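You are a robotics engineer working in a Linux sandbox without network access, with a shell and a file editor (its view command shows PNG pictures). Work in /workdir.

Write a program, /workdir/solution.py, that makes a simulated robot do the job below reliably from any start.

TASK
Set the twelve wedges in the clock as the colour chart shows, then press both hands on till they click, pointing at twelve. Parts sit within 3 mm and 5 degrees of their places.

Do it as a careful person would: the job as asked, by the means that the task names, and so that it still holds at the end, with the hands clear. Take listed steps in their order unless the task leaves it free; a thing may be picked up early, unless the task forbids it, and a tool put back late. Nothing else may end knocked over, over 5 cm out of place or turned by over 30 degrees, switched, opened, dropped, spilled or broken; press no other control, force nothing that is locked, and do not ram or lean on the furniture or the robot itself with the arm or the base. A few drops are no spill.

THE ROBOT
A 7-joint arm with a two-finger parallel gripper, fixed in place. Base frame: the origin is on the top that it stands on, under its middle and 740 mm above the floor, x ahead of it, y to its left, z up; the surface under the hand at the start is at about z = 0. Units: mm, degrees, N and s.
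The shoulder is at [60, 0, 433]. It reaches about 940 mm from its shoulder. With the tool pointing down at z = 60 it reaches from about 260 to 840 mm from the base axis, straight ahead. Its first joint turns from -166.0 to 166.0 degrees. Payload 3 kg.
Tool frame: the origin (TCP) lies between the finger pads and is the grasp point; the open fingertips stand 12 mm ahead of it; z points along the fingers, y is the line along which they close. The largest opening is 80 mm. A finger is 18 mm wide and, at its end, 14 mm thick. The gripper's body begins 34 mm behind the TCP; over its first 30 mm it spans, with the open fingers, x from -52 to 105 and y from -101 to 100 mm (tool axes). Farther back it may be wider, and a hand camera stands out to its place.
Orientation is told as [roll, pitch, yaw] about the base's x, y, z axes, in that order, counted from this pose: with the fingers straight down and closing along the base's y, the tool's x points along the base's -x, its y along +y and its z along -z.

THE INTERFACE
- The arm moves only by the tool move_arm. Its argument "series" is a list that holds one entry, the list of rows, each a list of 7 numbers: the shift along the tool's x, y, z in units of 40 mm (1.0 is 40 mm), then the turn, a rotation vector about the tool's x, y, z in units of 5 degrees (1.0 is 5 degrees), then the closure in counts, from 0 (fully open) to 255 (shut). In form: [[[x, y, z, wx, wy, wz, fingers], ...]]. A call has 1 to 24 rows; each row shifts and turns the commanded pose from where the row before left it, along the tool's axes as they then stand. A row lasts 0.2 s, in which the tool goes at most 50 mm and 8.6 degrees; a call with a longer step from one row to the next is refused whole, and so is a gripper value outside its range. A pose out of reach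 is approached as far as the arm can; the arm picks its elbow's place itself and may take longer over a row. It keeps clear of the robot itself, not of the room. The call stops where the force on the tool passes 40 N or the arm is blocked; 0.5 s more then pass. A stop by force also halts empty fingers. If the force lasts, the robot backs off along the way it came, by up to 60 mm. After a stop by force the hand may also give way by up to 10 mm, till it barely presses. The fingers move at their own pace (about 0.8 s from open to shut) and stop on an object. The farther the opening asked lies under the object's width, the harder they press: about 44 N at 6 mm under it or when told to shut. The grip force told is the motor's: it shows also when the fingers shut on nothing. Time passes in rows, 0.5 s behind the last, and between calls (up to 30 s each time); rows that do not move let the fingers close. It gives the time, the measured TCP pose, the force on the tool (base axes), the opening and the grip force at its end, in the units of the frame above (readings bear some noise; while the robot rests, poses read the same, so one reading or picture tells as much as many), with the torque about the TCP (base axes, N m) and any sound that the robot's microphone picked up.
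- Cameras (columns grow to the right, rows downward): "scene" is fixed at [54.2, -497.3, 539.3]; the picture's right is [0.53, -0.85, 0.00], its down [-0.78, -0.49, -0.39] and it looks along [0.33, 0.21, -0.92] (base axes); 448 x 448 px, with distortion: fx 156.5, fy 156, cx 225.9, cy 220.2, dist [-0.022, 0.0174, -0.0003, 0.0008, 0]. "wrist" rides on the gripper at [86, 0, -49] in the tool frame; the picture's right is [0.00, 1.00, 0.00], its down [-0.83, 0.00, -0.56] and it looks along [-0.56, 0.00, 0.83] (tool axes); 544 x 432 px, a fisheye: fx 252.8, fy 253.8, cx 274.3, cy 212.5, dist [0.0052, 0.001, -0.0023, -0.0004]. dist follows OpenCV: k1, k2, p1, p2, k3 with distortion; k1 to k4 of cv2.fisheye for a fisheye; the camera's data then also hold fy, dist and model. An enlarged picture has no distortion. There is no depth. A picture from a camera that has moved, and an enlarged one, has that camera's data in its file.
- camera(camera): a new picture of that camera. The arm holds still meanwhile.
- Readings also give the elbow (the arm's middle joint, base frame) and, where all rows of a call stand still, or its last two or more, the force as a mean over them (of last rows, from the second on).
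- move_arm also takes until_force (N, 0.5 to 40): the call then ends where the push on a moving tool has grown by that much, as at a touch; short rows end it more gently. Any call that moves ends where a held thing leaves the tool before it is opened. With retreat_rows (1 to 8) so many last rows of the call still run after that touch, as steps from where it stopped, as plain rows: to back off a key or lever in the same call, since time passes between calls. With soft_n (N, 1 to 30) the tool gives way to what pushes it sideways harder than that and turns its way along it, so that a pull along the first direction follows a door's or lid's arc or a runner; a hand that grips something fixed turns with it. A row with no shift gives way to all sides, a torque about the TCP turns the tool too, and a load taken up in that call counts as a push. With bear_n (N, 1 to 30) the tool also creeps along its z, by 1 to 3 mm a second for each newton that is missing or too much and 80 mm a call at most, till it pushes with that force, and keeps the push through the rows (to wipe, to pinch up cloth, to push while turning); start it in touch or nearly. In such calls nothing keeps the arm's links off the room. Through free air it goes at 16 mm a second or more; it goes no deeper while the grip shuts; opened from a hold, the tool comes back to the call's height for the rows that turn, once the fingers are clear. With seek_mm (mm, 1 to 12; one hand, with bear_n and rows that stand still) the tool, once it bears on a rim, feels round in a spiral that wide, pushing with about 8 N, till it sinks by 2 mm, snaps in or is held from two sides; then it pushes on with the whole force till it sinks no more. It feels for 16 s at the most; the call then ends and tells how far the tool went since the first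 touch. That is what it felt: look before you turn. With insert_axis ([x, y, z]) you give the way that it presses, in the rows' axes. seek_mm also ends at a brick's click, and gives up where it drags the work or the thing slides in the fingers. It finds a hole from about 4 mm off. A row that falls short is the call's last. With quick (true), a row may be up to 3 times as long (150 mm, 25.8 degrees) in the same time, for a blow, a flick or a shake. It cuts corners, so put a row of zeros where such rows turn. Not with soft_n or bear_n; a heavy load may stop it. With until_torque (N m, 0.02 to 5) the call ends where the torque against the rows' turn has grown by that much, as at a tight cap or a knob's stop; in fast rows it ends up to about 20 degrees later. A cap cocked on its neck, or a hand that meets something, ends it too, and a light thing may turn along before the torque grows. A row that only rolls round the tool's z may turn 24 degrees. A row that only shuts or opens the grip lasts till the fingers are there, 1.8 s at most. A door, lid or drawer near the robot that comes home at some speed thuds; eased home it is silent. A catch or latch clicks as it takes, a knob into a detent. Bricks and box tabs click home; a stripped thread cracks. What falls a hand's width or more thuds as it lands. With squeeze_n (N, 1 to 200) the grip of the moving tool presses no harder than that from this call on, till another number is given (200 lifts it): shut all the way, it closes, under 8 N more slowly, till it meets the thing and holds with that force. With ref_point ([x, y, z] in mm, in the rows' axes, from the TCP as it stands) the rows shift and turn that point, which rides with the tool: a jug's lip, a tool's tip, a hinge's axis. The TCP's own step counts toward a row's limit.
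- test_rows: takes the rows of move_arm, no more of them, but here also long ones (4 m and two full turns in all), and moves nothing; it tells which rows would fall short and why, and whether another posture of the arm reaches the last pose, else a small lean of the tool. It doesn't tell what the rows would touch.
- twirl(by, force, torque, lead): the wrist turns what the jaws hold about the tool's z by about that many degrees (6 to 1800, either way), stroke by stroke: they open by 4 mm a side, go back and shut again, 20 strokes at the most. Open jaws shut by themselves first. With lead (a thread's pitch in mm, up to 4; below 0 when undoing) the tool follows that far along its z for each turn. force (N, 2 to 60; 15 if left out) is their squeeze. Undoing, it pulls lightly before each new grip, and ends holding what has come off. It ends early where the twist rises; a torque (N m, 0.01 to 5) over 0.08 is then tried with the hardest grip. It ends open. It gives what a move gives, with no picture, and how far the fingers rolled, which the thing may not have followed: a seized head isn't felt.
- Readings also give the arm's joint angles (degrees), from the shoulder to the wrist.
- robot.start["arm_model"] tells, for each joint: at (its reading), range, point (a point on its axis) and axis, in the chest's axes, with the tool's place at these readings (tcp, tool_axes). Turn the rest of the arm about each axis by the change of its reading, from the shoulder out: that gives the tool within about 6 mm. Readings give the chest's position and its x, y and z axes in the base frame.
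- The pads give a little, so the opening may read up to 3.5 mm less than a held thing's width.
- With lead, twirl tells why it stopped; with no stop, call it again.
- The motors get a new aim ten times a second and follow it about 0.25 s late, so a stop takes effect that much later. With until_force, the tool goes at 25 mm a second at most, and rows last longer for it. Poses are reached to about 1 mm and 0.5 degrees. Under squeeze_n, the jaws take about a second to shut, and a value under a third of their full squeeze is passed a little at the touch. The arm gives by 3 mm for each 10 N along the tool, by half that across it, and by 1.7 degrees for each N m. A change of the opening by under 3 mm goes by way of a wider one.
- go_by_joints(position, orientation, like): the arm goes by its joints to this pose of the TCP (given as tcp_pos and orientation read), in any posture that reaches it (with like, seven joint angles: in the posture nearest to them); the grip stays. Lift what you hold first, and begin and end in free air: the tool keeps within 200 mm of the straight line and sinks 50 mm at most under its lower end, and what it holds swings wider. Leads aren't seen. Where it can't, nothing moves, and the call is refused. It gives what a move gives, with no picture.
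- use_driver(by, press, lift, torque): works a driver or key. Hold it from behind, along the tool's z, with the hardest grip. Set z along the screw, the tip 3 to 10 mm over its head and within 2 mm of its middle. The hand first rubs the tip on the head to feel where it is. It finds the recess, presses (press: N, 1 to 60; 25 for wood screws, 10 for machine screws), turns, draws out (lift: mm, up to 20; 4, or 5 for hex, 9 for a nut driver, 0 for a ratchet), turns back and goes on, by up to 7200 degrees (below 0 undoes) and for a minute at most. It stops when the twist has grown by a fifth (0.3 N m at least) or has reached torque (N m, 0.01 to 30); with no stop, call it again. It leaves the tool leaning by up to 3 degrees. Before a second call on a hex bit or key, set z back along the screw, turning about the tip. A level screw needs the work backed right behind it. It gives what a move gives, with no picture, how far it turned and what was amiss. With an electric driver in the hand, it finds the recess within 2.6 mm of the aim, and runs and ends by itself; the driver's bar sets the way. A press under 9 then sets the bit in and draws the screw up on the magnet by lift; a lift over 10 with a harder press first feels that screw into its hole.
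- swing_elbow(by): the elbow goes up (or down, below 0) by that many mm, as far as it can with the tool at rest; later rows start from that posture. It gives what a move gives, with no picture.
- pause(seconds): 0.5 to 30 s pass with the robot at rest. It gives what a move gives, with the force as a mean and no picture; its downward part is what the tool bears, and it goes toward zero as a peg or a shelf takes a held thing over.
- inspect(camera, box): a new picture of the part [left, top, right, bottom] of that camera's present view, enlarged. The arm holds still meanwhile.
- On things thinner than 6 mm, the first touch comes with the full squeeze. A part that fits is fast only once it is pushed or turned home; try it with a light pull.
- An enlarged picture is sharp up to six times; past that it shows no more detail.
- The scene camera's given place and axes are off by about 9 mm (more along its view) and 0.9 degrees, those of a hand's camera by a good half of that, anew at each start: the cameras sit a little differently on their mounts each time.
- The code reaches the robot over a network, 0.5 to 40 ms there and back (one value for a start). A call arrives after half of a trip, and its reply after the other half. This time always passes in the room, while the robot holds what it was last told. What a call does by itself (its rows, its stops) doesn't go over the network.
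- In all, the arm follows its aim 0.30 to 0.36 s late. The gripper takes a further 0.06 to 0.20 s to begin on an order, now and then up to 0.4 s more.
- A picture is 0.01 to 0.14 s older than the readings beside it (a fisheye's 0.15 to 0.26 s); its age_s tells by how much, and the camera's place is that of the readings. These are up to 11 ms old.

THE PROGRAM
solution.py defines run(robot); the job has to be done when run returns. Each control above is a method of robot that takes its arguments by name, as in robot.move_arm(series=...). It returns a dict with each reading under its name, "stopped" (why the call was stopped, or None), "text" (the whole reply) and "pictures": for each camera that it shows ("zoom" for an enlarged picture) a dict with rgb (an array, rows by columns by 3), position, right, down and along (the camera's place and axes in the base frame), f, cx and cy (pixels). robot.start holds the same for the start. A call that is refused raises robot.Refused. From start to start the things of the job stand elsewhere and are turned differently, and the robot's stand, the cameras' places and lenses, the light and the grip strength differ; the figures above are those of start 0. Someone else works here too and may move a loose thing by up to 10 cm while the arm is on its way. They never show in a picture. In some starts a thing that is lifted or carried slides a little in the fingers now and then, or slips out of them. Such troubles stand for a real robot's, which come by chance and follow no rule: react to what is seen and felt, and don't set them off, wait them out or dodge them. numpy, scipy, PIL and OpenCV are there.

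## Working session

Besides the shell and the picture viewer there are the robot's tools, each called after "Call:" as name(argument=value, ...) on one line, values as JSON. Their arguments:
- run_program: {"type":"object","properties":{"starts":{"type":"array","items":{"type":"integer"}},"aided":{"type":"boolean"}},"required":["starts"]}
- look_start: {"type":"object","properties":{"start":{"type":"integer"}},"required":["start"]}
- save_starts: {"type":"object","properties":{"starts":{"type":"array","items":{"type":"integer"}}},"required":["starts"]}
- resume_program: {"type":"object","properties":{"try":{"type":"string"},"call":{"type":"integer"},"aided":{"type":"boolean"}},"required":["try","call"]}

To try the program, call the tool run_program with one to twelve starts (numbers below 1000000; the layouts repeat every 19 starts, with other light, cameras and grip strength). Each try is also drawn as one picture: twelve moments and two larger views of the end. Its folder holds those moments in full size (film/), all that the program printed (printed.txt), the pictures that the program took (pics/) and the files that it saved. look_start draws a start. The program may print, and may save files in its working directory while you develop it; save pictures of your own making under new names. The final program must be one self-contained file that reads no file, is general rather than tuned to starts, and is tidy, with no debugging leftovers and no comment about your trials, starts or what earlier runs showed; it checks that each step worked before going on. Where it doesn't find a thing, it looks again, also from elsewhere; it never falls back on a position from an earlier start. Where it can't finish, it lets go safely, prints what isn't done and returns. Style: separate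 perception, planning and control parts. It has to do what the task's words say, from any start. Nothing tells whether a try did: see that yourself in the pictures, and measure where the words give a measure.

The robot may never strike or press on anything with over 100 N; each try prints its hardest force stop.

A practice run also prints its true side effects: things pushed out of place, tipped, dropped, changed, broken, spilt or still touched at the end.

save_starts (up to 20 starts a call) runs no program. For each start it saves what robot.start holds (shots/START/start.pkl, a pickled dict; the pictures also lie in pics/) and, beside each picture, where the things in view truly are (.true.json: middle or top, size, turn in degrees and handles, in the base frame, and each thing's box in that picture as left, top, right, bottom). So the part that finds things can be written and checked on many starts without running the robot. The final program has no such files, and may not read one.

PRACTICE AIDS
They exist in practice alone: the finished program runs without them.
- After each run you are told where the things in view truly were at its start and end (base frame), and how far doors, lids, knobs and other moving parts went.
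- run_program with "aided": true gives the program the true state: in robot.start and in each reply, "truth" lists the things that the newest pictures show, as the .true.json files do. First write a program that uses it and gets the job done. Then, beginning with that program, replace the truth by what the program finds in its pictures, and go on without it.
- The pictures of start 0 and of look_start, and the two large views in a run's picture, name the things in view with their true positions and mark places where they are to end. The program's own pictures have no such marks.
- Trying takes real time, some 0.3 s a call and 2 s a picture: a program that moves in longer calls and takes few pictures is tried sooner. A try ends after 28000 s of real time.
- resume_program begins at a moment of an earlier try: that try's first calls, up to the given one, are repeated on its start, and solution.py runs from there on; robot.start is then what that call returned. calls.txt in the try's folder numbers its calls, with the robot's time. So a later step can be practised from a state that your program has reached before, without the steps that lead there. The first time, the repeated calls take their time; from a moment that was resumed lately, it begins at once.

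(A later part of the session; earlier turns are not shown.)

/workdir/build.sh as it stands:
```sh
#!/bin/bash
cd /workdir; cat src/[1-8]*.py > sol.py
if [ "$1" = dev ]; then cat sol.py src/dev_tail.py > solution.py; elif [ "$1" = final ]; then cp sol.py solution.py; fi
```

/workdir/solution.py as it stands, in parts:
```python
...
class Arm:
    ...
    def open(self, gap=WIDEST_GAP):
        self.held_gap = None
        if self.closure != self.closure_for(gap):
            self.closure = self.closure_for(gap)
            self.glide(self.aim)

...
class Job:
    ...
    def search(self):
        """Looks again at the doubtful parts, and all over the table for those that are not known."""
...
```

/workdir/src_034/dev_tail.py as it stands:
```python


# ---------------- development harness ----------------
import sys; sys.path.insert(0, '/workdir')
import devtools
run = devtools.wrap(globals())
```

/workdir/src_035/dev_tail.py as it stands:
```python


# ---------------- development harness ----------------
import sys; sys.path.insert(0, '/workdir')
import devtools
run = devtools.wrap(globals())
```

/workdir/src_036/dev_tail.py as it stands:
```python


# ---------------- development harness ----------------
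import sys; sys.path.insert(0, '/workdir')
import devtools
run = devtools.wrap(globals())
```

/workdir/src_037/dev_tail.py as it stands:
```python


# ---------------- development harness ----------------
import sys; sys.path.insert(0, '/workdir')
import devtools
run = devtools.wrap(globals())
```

```bash
cd /workdir && sed -n 440,870p src/30_planning.py
```

```text
        """The way to take the part with that grip, or None."""
        tool = grip.tool_on(part)
        back, others = -self.APPROACH * tool[:3, 2], self.scene.obstacles(without=part, berth=8)
        if others.clearance(hand_clouds(grip.width), [tool], 1) < 0:
            return None
        itself = Obstacles(part.solids)
        for slack in (10, 7, 4.5, 3):
            clouds = hand_clouds(grip.width + 2 * slack)
            room = min(others.clearance(clouds, line_of(tool, back), 4), itself.clearance(clouds, line_of(tool, back), 4))
            if room >= 0:
                break
        else:
            return None
        clouds, around = hand_clouds(grip.width, part.shape, inverse(tool) @ part.pose), self.scene.obstacles(without=part)
        for lift in (self.LIFT * Z, self.LIFT * unit(unit(back) + Z), self.LIFT * unit(back + 10 * Z)):
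            if (others.clearance(clouds, line_of(shifted(tool, 0.15 * lift), 0.85 * lift), 1) >= 0
                    and around.clearance(clouds, [shifted(tool, back), shifted(tool, lift)], 1) >= 0
                    and self.follows(shifted(tool, back), tool, shifted(tool, lift))):
                return Pick(grip, tool, shifted(tool, back), grip.width + 2 * slack, lift, 10 - slack + 4 - room)
        return None

    def eased_grips(self, part, grips):
        """The grips that miss by the least, each eased to where it has the most room."""
        others, itself = self.scene.obstacles(without=part, berth=8), Obstacles(part.solids)

        def room(grip):
            tool, clouds = grip.tool_on(part), hand_clouds(grip.width + 9)
            way = line_of(tool, -self.APPROACH * tool[:3, 2], 28)
            rooms = [others.clearance(clouds, way, 4, -30), itself.clearance(clouds, way, 3, -30) + 1]
            if part.shape is not WEDGE:
                rooms.append(Obstacles(part.solids[1:]).clearance(hand_clouds(grip.width), [tool], 4, -30))
            return min(rooms)

        def best_ease(grip):
            def cost(angles):
                return 0.3 * np.sum(np.sin(angles) ** 2) - room(grip.eased(part.shape, np.sin(angles)))
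            options = {"initial_simplex": 0.7 * np.eye(6, 5), "maxfev": 120}
            return grip.eased(part.shape, np.sin(minimize(cost, np.zeros(5), method="Nelder-Mead", options=options).x))

        distinct = []
        for grip in sorted(grips, key=lambda grip: -room(grip)):
            if len(distinct) < 8 and not any(is_near(grip.tool, other.tool, 99, 14) for other in distinct):
                distinct.append(grip)
        return [best_ease(grip) for grip in distinct]

    def put_at(self, part, goal, in_hand, width, leeway=0.0):
        """The way to set the held part down at the goal and let go, or None. The margins may shrink by `leeway`."""
        tool, others = goal @ inverse(in_hand), self.scene.obstacles(without=part)
        way = line_of(tool, self.HOVER * Z)
        lying = [solid.grown(0.5) for other in self.scene.loose if other is not part for solid in other.solids]
        if (others.clearance(hand_clouds(width), way, 1, -leeway) < -leeway
                or lying and Obstacles(lying).clearance(hand_clouds(width, part.shape, in_hand)[2:], way, 1) < 0):
            return None
        for slack in (4.5, 3, 2):
            least = -0.3 - leeway * (slack < 3)
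            room = others.clearance(hand_clouds(width + 2 * slack), way, 3, least)
            if room >= least:
                cost = 2 * (4.5 - slack) + 5 * (3 - room)
                return Put(tool, way[-1], width + 2 * slack, cost) if self.follows(way[-1], tool) else None
        return None

    def cheapest(self, part, options, to_seat, tries=250):
        """The best step that can be made of the (cost, grip, goal) options, or None."""
        if not options:
            return None
        picks = self.postures([grip.tool_on(part) for _, grip, _ in options])
        puts = self.postures([goal @ grip.tool for _, grip, goal in options])
        costs = np.array([cost for cost, _, _ in options]) + picks[1] + puts[1]
        costs += np.nan_to_num(0.02 * np.abs(picks[0] - puts[0]).max(axis=1))
        best, known = None, {}
        for index in np.argsort(costs)[:np.isfinite(costs).sum()]:
            _, grip, goal = options[index]
            if best and (costs[index] >= best.cost or tries < 0):
                break
            if id(grip) not in known:
                known[id(grip)] = self.pick_with(part, grip)
            pick = known[id(grip)]
            put = pick and self.put_at(part, goal, inverse(grip.tool), grip.width)
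            tries -= 1 if best else 0
            cost = costs[index] + pick.cost + put.cost if put else np.inf
            if cost < (best.cost if best else np.inf) and self.is_allowed(pick.tool, put.tool):
                best = Step(part, pick, to_seat, cost)
        return best

    def usable_grips(self, part):
        return [grip for grip in grips_for(part.shape)
                if lean_of(part.pose @ grip.tool) < 68 and abs((part.pose @ grip.tool)[2, 1]) < 0.7]

    def seatings(self, part, grips):
        """The (cost, grip, goal) options to bring the part to its seat with these grips."""
        seat = self.scene.seat(part)
        return [(grip.cost + 0.4 * lean_of(seat @ grip.tool), grip, seat) for grip in grips
                if lean_of(seat @ grip.tool) < 55 and abs((seat @ grip.tool)[2, 1]) < 0.1]

    def plan_fitting(self, part):
        """The step that takes the part straight from where it lies to its seat, or None."""
        options = [(cost + 0.1 * lean_of(part.pose @ grip.tool), grip, goal)
                   for cost, grip, goal in self.seatings(part, self.usable_grips(part))]
        return self.cheapest(part, options, to_seat=True)

    def plainest_seating(self, part):
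        """The cost of the plainest grip with which the part can be seated, however it is picked, and the way to do it."""
        for cost, grip, goal in sorted(self.seatings(part, grips_for(part.shape)), key=lambda option: option[0]):
            put = self.put_at(part, goal, inverse(grip.tool), grip.width)
            if put:
                return cost, put
        return np.inf, None

    def without_parts(self):
        return Planner(self.kinematics, replace(self.scene, loose=[], fitted=[]), self.can_reach)

    def bare_seating(self, part):
        """The same with no other part about."""
        key = part.name, *(self.scene.seat(part)[:2, 3] // 10)
        if key not in self.bare_seatings:
            self.bare_seatings[key] = self.without_parts().plainest_seating(part)
        return self.bare_seatings[key]

    def free_spots(self, part, near, count):
        """Level places, well clear of everything and within easy reach."""
        scene, table = self.scene, Solid.prism(self.scene.table, -999, 999)
        grid = at_height([(x, y) for y in range(-700, 700, 20) for x in range(-100, 700, 20)], 10)
        things = scene.dial_solids() + scene.part_solids(without=part) + scene.clutter
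        things += [solid.grown(70) for solid in scene.chart_solids() + [PLATE.placed(frame(origin=-70 * Z))]]
        room = np.minimum(Obstacles(things).distances(grid).min(axis=0), -table.distance(grid) - 80)
        for board in scene.boards:
            room[np.abs(Solid.prism(board.corners[:, :2], -999, 999).distance(grid)) < 38] = 0
        reach = np.linalg.norm(grid - self.kinematics.shoulder * [1, 1, 0], axis=1)
        costs = (3 * np.maximum(85 - room, 0) + 0.1 * np.linalg.norm(grid - near, axis=1)
                 + 0.5 * np.maximum(np.abs(reach - 440) - 100, 0) + np.where(room < 45, np.inf, 0))
        spots = []
        while len(spots) < count and np.isfinite(costs.min()):
            spot = grid[costs.argmin()]
            spots.append(np.r_[spot[:2], scene.floor_at(spot)])
            costs[np.linalg.norm(grid - spot, axis=1) < 150] = np.inf
        return spots

    def restings(self, part, in_hand, spots):
        """(cost, pose) for ways to lay the held part on the spots, the nearer to flat and top up the better."""
        ways, found, steepest = [], [], 40 if part.shape is WEDGE else 30
        for lean in np.arange(-60, 61, 7.5):
            axes = turn(Y, lean) @ DOWN @ in_hand[:3, :3]
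            tilt = angle_between(axes[:, 2], Z)
            ways.append((0.2 * abs(lean) + (tilt if tilt < steepest else 50 + 0.5 * abs(tilt - 90)), axes))
        for (cost, axes), (rank, spot) in itertools.product(sorted(ways, key=lambda way: way[0])[:7], enumerate(spots)):
            bearing, origin = np.degrees(np.arctan2(spot[1], spot[0])), spot - (part.shape.corners @ axes[2]).min() * Z
            found += [(cost + 5 * rank, frame(turn(Z, bearing + heading) @ axes, origin)) for heading in (0, 90, -90, 150)]
        return found

    def plan_shifting(self, part):
        """The step that takes the part to a free spot and lays it as flat as can be, or None."""
        grips = self.usable_grips(part)
        strain = self.postures([grip.tool_on(part) for grip in grips])[1] if grips else []
        grips = [grip for grip, cost in zip(grips, strain) if cost < np.inf]
        return self.shifting_with(part, grips) or self.shifting_with(part, self.eased_grips(part, grips))

    def shifting_with(self, part, grips):
        spots, chosen = self.free_spots(part, part.middle, 2), {}
        for grip in sorted(grips, key=lambda grip: grip.cost):
            if grip.tool[:3, :3].tobytes() not in chosen and self.pick_with(part, grip):
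                chosen[grip.tool[:3, :3].tobytes()] = grip
        options = [(grip.cost + 0.2 * lean_of(grip.tool_on(part)) + cost, grip, goal)
                   for grip in chosen.values() for cost, goal in self.restings(part, inverse(grip.tool), spots)]
        return self.cheapest(part, sorted(options, key=lambda option: option[0])[:1500], to_seat=False, tries=20)

    def plan_laying(self, part, in_hand, width, near):
        """The way to lay the held part on a free spot, if possible so that it can go to its seat from there; or None."""
        options = self.restings(part, in_hand, self.free_spots(part, near, 3))
        strain = self.postures([goal @ inverse(in_hand) for _, goal in options])[1] if options else []
        ranked = sorted((cost + s, index) for index, ((cost, _), s) in enumerate(zip(options, strain)) if s < np.inf)
        puts = []
        for _, index in ranked:
            goal = options[index][1]
            put = self.put_at(part, goal, in_hand, width)
            if put and self.plan_fitting(replace(part, pose=settled_on(part.shape, goal))):
                return put
            puts += [put] if put else []
            if len(puts) == 5:
                break
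        return puts[0] if puts else None

    # ---- Dragging a part that the fingers cannot get round

    def lanes(self, part):
        """Level shifts by which the part can slide: some after which it can be taken, then some that give it more room."""
        scene, body = self.scene, apply(part.pose, part_skin(part.shape))
        body = body[body[:, 2] > body[:, 2].min() + 3]
        things = scene.boards + scene.large_solids() + scene.dial_solids() + scene.part_solids(without=part)
        low = Obstacles([PEDESTAL] + things)
        tall = Obstacles([PLATE.placed(frame(origin=-70 * Z))] + scene.large_solids())
        table = Solid.prism(scene.table, -999, 999)

        def merit(shift):
            middle = (part.middle + shift)[None]
            return (min(tall.distances(middle).min(), -table.distance(middle)[0], 120)
                    + 1.5 * min(low.distances(body + shift).min(), 15)
                    - max(np.linalg.norm(middle - self.kinematics.shoulder) - 800, 0) - 0.2 * np.linalg.norm(shift))

        def frees(shift):
            moved = replace(part, pose=shifted(part.pose, shift))
            later = replace(scene, loose=[moved if other is part else other for other in scene.loose])
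            return Planner(self.kinematics, later, self.can_reach).plan_shifting(moved)

        least, shifts, distinct = min(low.distances(body).min(), 2) - 0.3, [], []
        for heading in at_height(circle(1, 72), 0):
            free = itertools.takewhile(lambda length: low.distances(body + length * heading).min() > least, range(5, 141, 5))
            shifts += [length * heading for length in free if length % 15 == 5 and length > 5]
        for shift in sorted(shifts, key=merit, reverse=True):
            if all(np.linalg.norm(shift - other) > 22 for other in distinct) and merit(shift) > merit(0 * Z) - 35:
                distinct.append(shift)
        yield from itertools.islice(filter(frees, distinct[:30]), 3)
        yield from [shift for shift in distinct if merit(shift) > merit(0 * Z) + 5][:2]

    def drags_along(self, part, shift, others):
        """(cost, pose) for the best ways to hold a fingertip over the part's top and draw it along by that shift."""
        clouds, body = hand_clouds(WIDEST_GAP), part.solids[0]
        top = body.planes[body.planes[:, 2].argmax()]
        tips = np.array([(x, y, FINGERTIP) for x in (-9, 9) for y in (-WIDEST_GAP / 2 - 14, WIDEST_GAP / 2 + 14)])

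        def tool_for(heading, lean, roll, x, y):
            axes, spot = turn(Z, heading) @ turn(Y, lean) @ turn(X, roll) @ DOWN, part.middle + (x, y, 0)
            return frame(axes, spot - (top[:3] @ spot + top[3]) / top[2] * Z - axes @ tips[(tips @ axes[2]).argmin()])

        def cost(numbers):
            """The fingertip is best well inside the top and behind its middle, lest the part tip over."""
            tool, offset = tool_for(*numbers), np.r_[numbers[3:], 0]
            way = line_of(shifted(tool, -Z), shift, 50) + [shifted(tool, -self.APPROACH * tool[:3, 2])]
            inside = -Solid.prism(body.corners[:, :2], -999, 999).distance((part.middle + offset)[None])[0]
            return (-3 * others.clearance(clouds, way, 8, -25) + 0.1 * (abs(numbers[1]) + abs(numbers[2]))
                    + 0.4 * np.linalg.norm(offset + 5 * unit(shift)) + 10 * max(5 - inside, 0)
                    + 5 * max(6 - abs(numbers[2]), 0))

        starts = np.array(list(itertools.product(range(0, 360, 20), range(-60, 61, 12), (-22, -8, 8, 22), [0], [0])), float)
        costs = self.postures([tool_for(*start) for start in starts])[1]
        costs[costs < np.inf] += [cost(start) for start in starts[costs < np.inf]]
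        simplex, found = np.eye(6, 5) * (8, 6, 6, 4, 4), []
        while len(found) < 10 and costs.min() < np.inf:
            start = starts[costs.argmin()]
            options = {"initial_simplex": start + simplex, "maxfev": 150}
            found.append(minimize(cost, start, method="Nelder-Mead", options=options))
            costs[np.abs(starts - start).max(axis=1) < 15] = np.inf
        return [(result.fun, tool_for(*result.x)) for result in sorted(found, key=lambda result: result.fun)]

    def plan_dragging(self, part):
        """The step that draws a part that lies off the dial to a roomier place under a fingertip, or None."""
        if self.scene.is_on_dial(part):
            return None
        around, itself, clouds = self.scene.obstacles(), Obstacles(part.solids), hand_clouds(WIDEST_GAP)
        for shift, berth in ((shift, berth) for shift in self.lanes(part) for berth in (24, 8)):
            others = self.scene.obstacles(without=part, berth=berth)
            for cost, pressed in self.drags_along(part, shift, others):
                tool, back = shifted(pressed, self.SKIM * Z), -self.APPROACH * pressed[:3, 2]
                ways = line_of(tool, back) + line_of(pressed, shift) + line_of(shifted(tool, shift), back)
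                if (others.clearance(clouds, ways, 1) >= 0 and itself.clearance(clouds, line_of(tool, back), 3) > 2
                        and around.clearance(clouds, [shifted(tool, back), shifted(tool, back + shift)], 1) >= 0
                        and self.follows(shifted(tool, back), pressed, shifted(pressed, shift))
                        and self.is_allowed(pressed)):
                    return Step(part, Drag(tool, shifted(tool, back), shift), False, cost)
        return None

    # ---- Sliding a dial that has been pushed into a corner

    def with_dial_moved(self, shift):
        """A planner for the room with the dial shifted, and the dial's post as a part to take."""
        scene, post = self.scene, Part(POST, shifted(self.scene.dial, shift))
        loose, fitted = ([replace(part, pose=shifted(part.pose, shift * scene.is_on_dial(part))) for part in parts]
                         for parts in (scene.loose, scene.fitted))
        later = replace(scene, dial=post.pose, loose=loose + [post], fitted=fitted)
        planner = Planner(self.kinematics, later, self.can_reach)
        planner.failures = self.failures
        return planner, post

    def dial_shifts(self):
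        """For each length, the level shift that gives the dial the most room and pushes it against nothing."""
        scene, middle = self.scene, self.scene.dial[:3, 3]
        beside = [solid for part in scene.loose if not scene.is_on_dial(part) for solid in part.solids]
        low = Obstacles([PEDESTAL] + scene.boards + scene.large_solids() + beside)
        tall = np.concatenate([solid.skin(20.0) for solid in [PLATE] + scene.chart_solids()])
        rim = middle + np.concatenate([at_height(circle(DIAL_RADIUS, 120), z) for z in (3, 12, 22)])

        def room(shift):
            return min(np.linalg.norm((tall - middle - shift)[:, :2], axis=1).min(), DIAL_RADIUS + 35)

        least, headings, most = np.minimum(low.distances(rim).min(axis=1), 3) - 1, at_height(circle(1, 72), 0), room(0)
        for length in range(10, 101, 10):
            headings = [way for way in headings if (low.distances(rim + length * way).min(axis=1) > least).all()]
            shift = max((length * way for way in headings), key=room, default=0 * Z)
            if room(shift) > most + 2:
                most = room(shift)
                yield shift

    def plan_hauling(self, wedges):
        """The step that slides the dial a little farther than it takes for these wedges' pockets to be in reach, or None."""
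        shifts = list(self.dial_shifts()) if wedges else []
        too_short = itertools.takewhile(
            lambda shift: not all(self.with_dial_moved(shift)[0].bare_seating(wedge)[1] for wedge in wedges), shifts)
        for shift in shifts[:len(list(too_short)) + 2][-1:]:
            (before, post), (after, moved) = self.with_dial_moved(0 * Z), self.with_dial_moved(shift)
            grips = before.usable_grips(post)
            tools = [grip.tool_on(post) for grip in grips]
            costs = self.postures(tools)[1] + [grip.cost + 0.4 * lean_of(tool) for grip, tool in zip(grips, tools)]
            for index in np.argsort(costs)[:np.isfinite(costs).sum()]:
                pick = before.pick_with(post, grips[index])
                if (pick and after.pick_with(moved, pick.grip) and self.follows(pick.tool, shifted(pick.tool, shift))
                        and self.is_allowed(pick.tool)):
                    return Step(post, Haul(pick, shift), False, costs[index], for_sake_of=wedges[0])
        return None

    # ---- The order of the work

    def urgency(self, part):
        """Cramped seats, and then parts that lie close to the stand, are best dealt with while the dial is empty."""
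        cost = self.bare_seating(part)[0]
        by_stand = PLATE.distance(np.array([[*part.middle[:2], 80]]))[0] < 70
        return 100 * (part in self.hemmed_in) + (1 + cost if 6 < cost < np.inf else by_stand)

    def plan_making_way(self, part):
        """The step that shifts the part, or another that is in the way of taking it or of seating it; or None."""
        if self.plainest_seating(part)[1]:
            step = self.plan_shifting(part) or self.plan_dragging(part)
            if step:
                return step
            step = self.without_parts().plan_shifting(part)
            way = step and (step.move.opening, [step.move.tool, step.move.before, shifted(step.move.tool, step.move.lift)])
        else:
            put = self.bare_seating(part)[1]
            way = put and (put.opening, [put.tool, put.above])
        removable = [other for other in self.scene.fitted if part.shape is WEDGE or other.shape is MINUTE_HAND]
        for other in self.scene.loose + removable if way else ():
            in_the_way = Obstacles(other.solids).clearance(hand_clouds(way[0]), way[1], 4) < 3
            in_the_seat = overlap(other, replace(part, pose=self.scene.seat(part)))
            step = other is not part and (in_the_way or in_the_seat) and self.plan_shifting(other)
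            if step:
                self.hemmed_in.add(part)
                return replace(step, for_sake_of=part)
        return None

    def next_step(self, parts):
        """What to do next for these parts, given in their order of preference; or None."""
        wedges = [part for part in parts if part.shape is WEDGE]
        step, awkward = self.plan_hauling([wedge for wedge in wedges if not self.bare_seating(wedge)[1]]), []
        if step:
            return step
        for part in parts:
            step = self.plan_fitting(part)
            if self.urgency(part):
                step = step or self.plan_making_way(part)
            if step and (self.urgency(part) or step.cost < self.EASY):
                return step
            awkward += [step] if step else []
        if awkward:
            return min(awkward, key=lambda step: step.cost)
        step = next(filter(None, (self.plan_making_way(part) for part in parts if not self.urgency(part))), None)
        return step or self.plan_hauling(wedges)

    # ---- Paths

    def sweep(self, a, b):
        """The postures and tool poses that the arm passes as its joints turn evenly from a to b."""
        ends = self.kinematics.forward(np.array([a, b]))[0]
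        count = int(max(np.abs(b - a).max() / 4, np.linalg.norm(ends[1, :3, 3] - ends[0, :3, 3]) / 15)) + 3
        postures = a + np.linspace(0, 1, count)[:, None] * (b - a)
        return postures, self.kinematics.forward(postures)[0]

    def legs(self, a, b):
        """The ends of the legs from a to b, each so straight that the robot has no cause to go another way."""
        places = self.sweep(a, b)[1][:, :3, 3]
        aside = np.linalg.norm(np.cross(places - places[0], unit(places[-1] - places[0])), axis=1)
        if aside.max() < 150 and places[:, 2].min() > min(places[0, 2], places[-1, 2]) - 30:
            return [b]
        return self.legs(a, (a + b) / 2) + self.legs((a + b) / 2, b)

    def swing_is_clear(self, a, b, clouds, obstacles, room):
        """Whether the joints can turn evenly from a to b. Close to the ends, their own room will do."""
        postures, tools = self.sweep(a, b)
        links = self.link_clearance(postures)
        if links.min() < min(0, links[0], links[-1]):
            return False
        strides = np.linalg.norm(np.diff(tools[:, :3, 3], axis=0), axis=1) + np.abs(b - a).max() / len(tools)
        travelled = np.r_[0, np.cumsum(strides)]
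        first, last = (obstacles.clearance(clouds, [tool], room) - 1 for tool in tools[[0, -1]])
        needed = np.minimum(room, np.minimum(first + 0.15 * travelled, last + 0.15 * (travelled[-1] - travelled)))
        return all(obstacles.clearance(clouds, [tool], room) >= need for tool, need in zip(tools[1:-1], needed[1:-1]))

    def path(self, start, tool, clouds):
        """(pose, posture) stations that lead from the start posture to the pose, or None."""
        goal = self.postures([tool])[0][0]
        if np.isnan(goal).any():
            return None
        obstacles, here = self.scene.obstacles(), self.kinematics.tool_at(start)

        def raised(pose, posture, rise, inward):
            toward = unit((self.kinematics.shoulder - pose[:3, 3]) * [1, 1, 0])
            return self.kinematics.solve([shifted(pose, rise * Z + inward * toward)], [posture])[0]

        def tucked(posture):
            return np.array([posture[0] + posture[2] * np.cos(np.radians(posture[1])), -15, 0, 150, 0, 45, posture[6]])

        steps = ((40, 0), (90, 0), (60, 60), (60, -60), (150, 0), (130, 120))
        routes = [[]] + [[raised(blend(here, tool, 0.5), (start + goal) / 2, *step)] for step in steps]
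        for step in steps:
            leave, arrive = raised(here, start, *step), raised(tool, goal, *step)
            routes += [[leave], [arrive], [leave, arrive]]
        for step in steps:
            leave, arrive = raised(here, start, *step), raised(tool, goal, *step)
            across = [tucked(start) + share * (tucked(goal) - tucked(start)) for share in (0, 0.33, 0.67, 1)]
            routes += [[leave, (across[0] + across[3]) / 2, arrive], [leave, *across, arrive], across]
        for route in routes:
            stations = np.array([start, *route, goal])
            if np.isnan(stations).any():
                continue
            legs = list(zip(stations, stations[1:]))
            if (obstacles.clearance(clouds, self.kinematics.forward(stations)[0][1:-1], 12) >= 10
                    and all(self.swing_is_clear(a, b, clouds, obstacles, 15) for a, b in legs)):
                ends = [end for a, b in legs for end in self.legs(a, b)]
                return [(self.kinematics.tool_at(end), end) for end in ends[:-1]] + [(tool, goal)]
        return None

    def ways_out(self, posture, tool, clouds):
        """Poses a little way off in freer air that the arm reaches in a straight line, the best first."""
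        obstacles, inward = self.scene.obstacles(), unit((self.kinematics.shoulder - tool[:3, 3]) * [1, 1, 0])
        ways = [Z, -tool[:3, 2], Z + inward, Z - inward] * bool(tool[2, 3] < 400) + [inward, -inward]
        goals = [shifted(tool, 70 * unit(way)) for way in ways]
        turns = np.abs(self.kinematics.solve(goals, [posture] * len(goals)) - posture).max(axis=1)
        least = min(obstacles.clearance(clouds, [tool], 1, -50), 0) - 1
        goals = [goal for goal, degrees in zip(goals, turns)
                 if degrees < 35 and obstacles.clearance(clouds, line_of(tool, (goal - tool)[:3, 3]), 1, least) >= least]
        return sorted(goals, key=lambda goal: -round(obstacles.clearance(clouds, [goal], 30) / 10))
```

```bash
cd /workdir && ./build.sh final && python -m py_compile solution.py && (python -m pyflakes solution.py 2>/dev/null || true); python - <<'E'
import ast,re,collections
s=open('/workdir/solution.py').read(); t=ast.parse(s)
names=set()
for n in ast.walk(t):
    if isinstance(n,(ast.FunctionDef,ast.ClassDef)): names.add(n.name)
for n in t.body:
    if isinstance(n,ast.Assign):
        for x in ast.walk(n):
            if isinstance(x,ast.Name) and isinstance(x.ctx,ast.Store): names.add(x.id)
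    if isinstance(n,(ast.Import,ast.ImportFrom)):
        for a in n.names: names.add(a.asname or a.name)
c=collections.Counter(re.findall(r'\w+',s))
print('unused:',[n for n in names if c[n]<2 and not n.startswith('__')])
print([l for l in s.split('\n') if re.search(r'\bopen\(|pickle|truth|devtools|json|/workdir',l) and 'arm.open' not in l])
E
wc solution.py; cp solution.py solution_040.py
```

```text
unused: ['run']
['    def open(self, gap=WIDEST_GAP):']
  2621  15337 132333 solution.py
```

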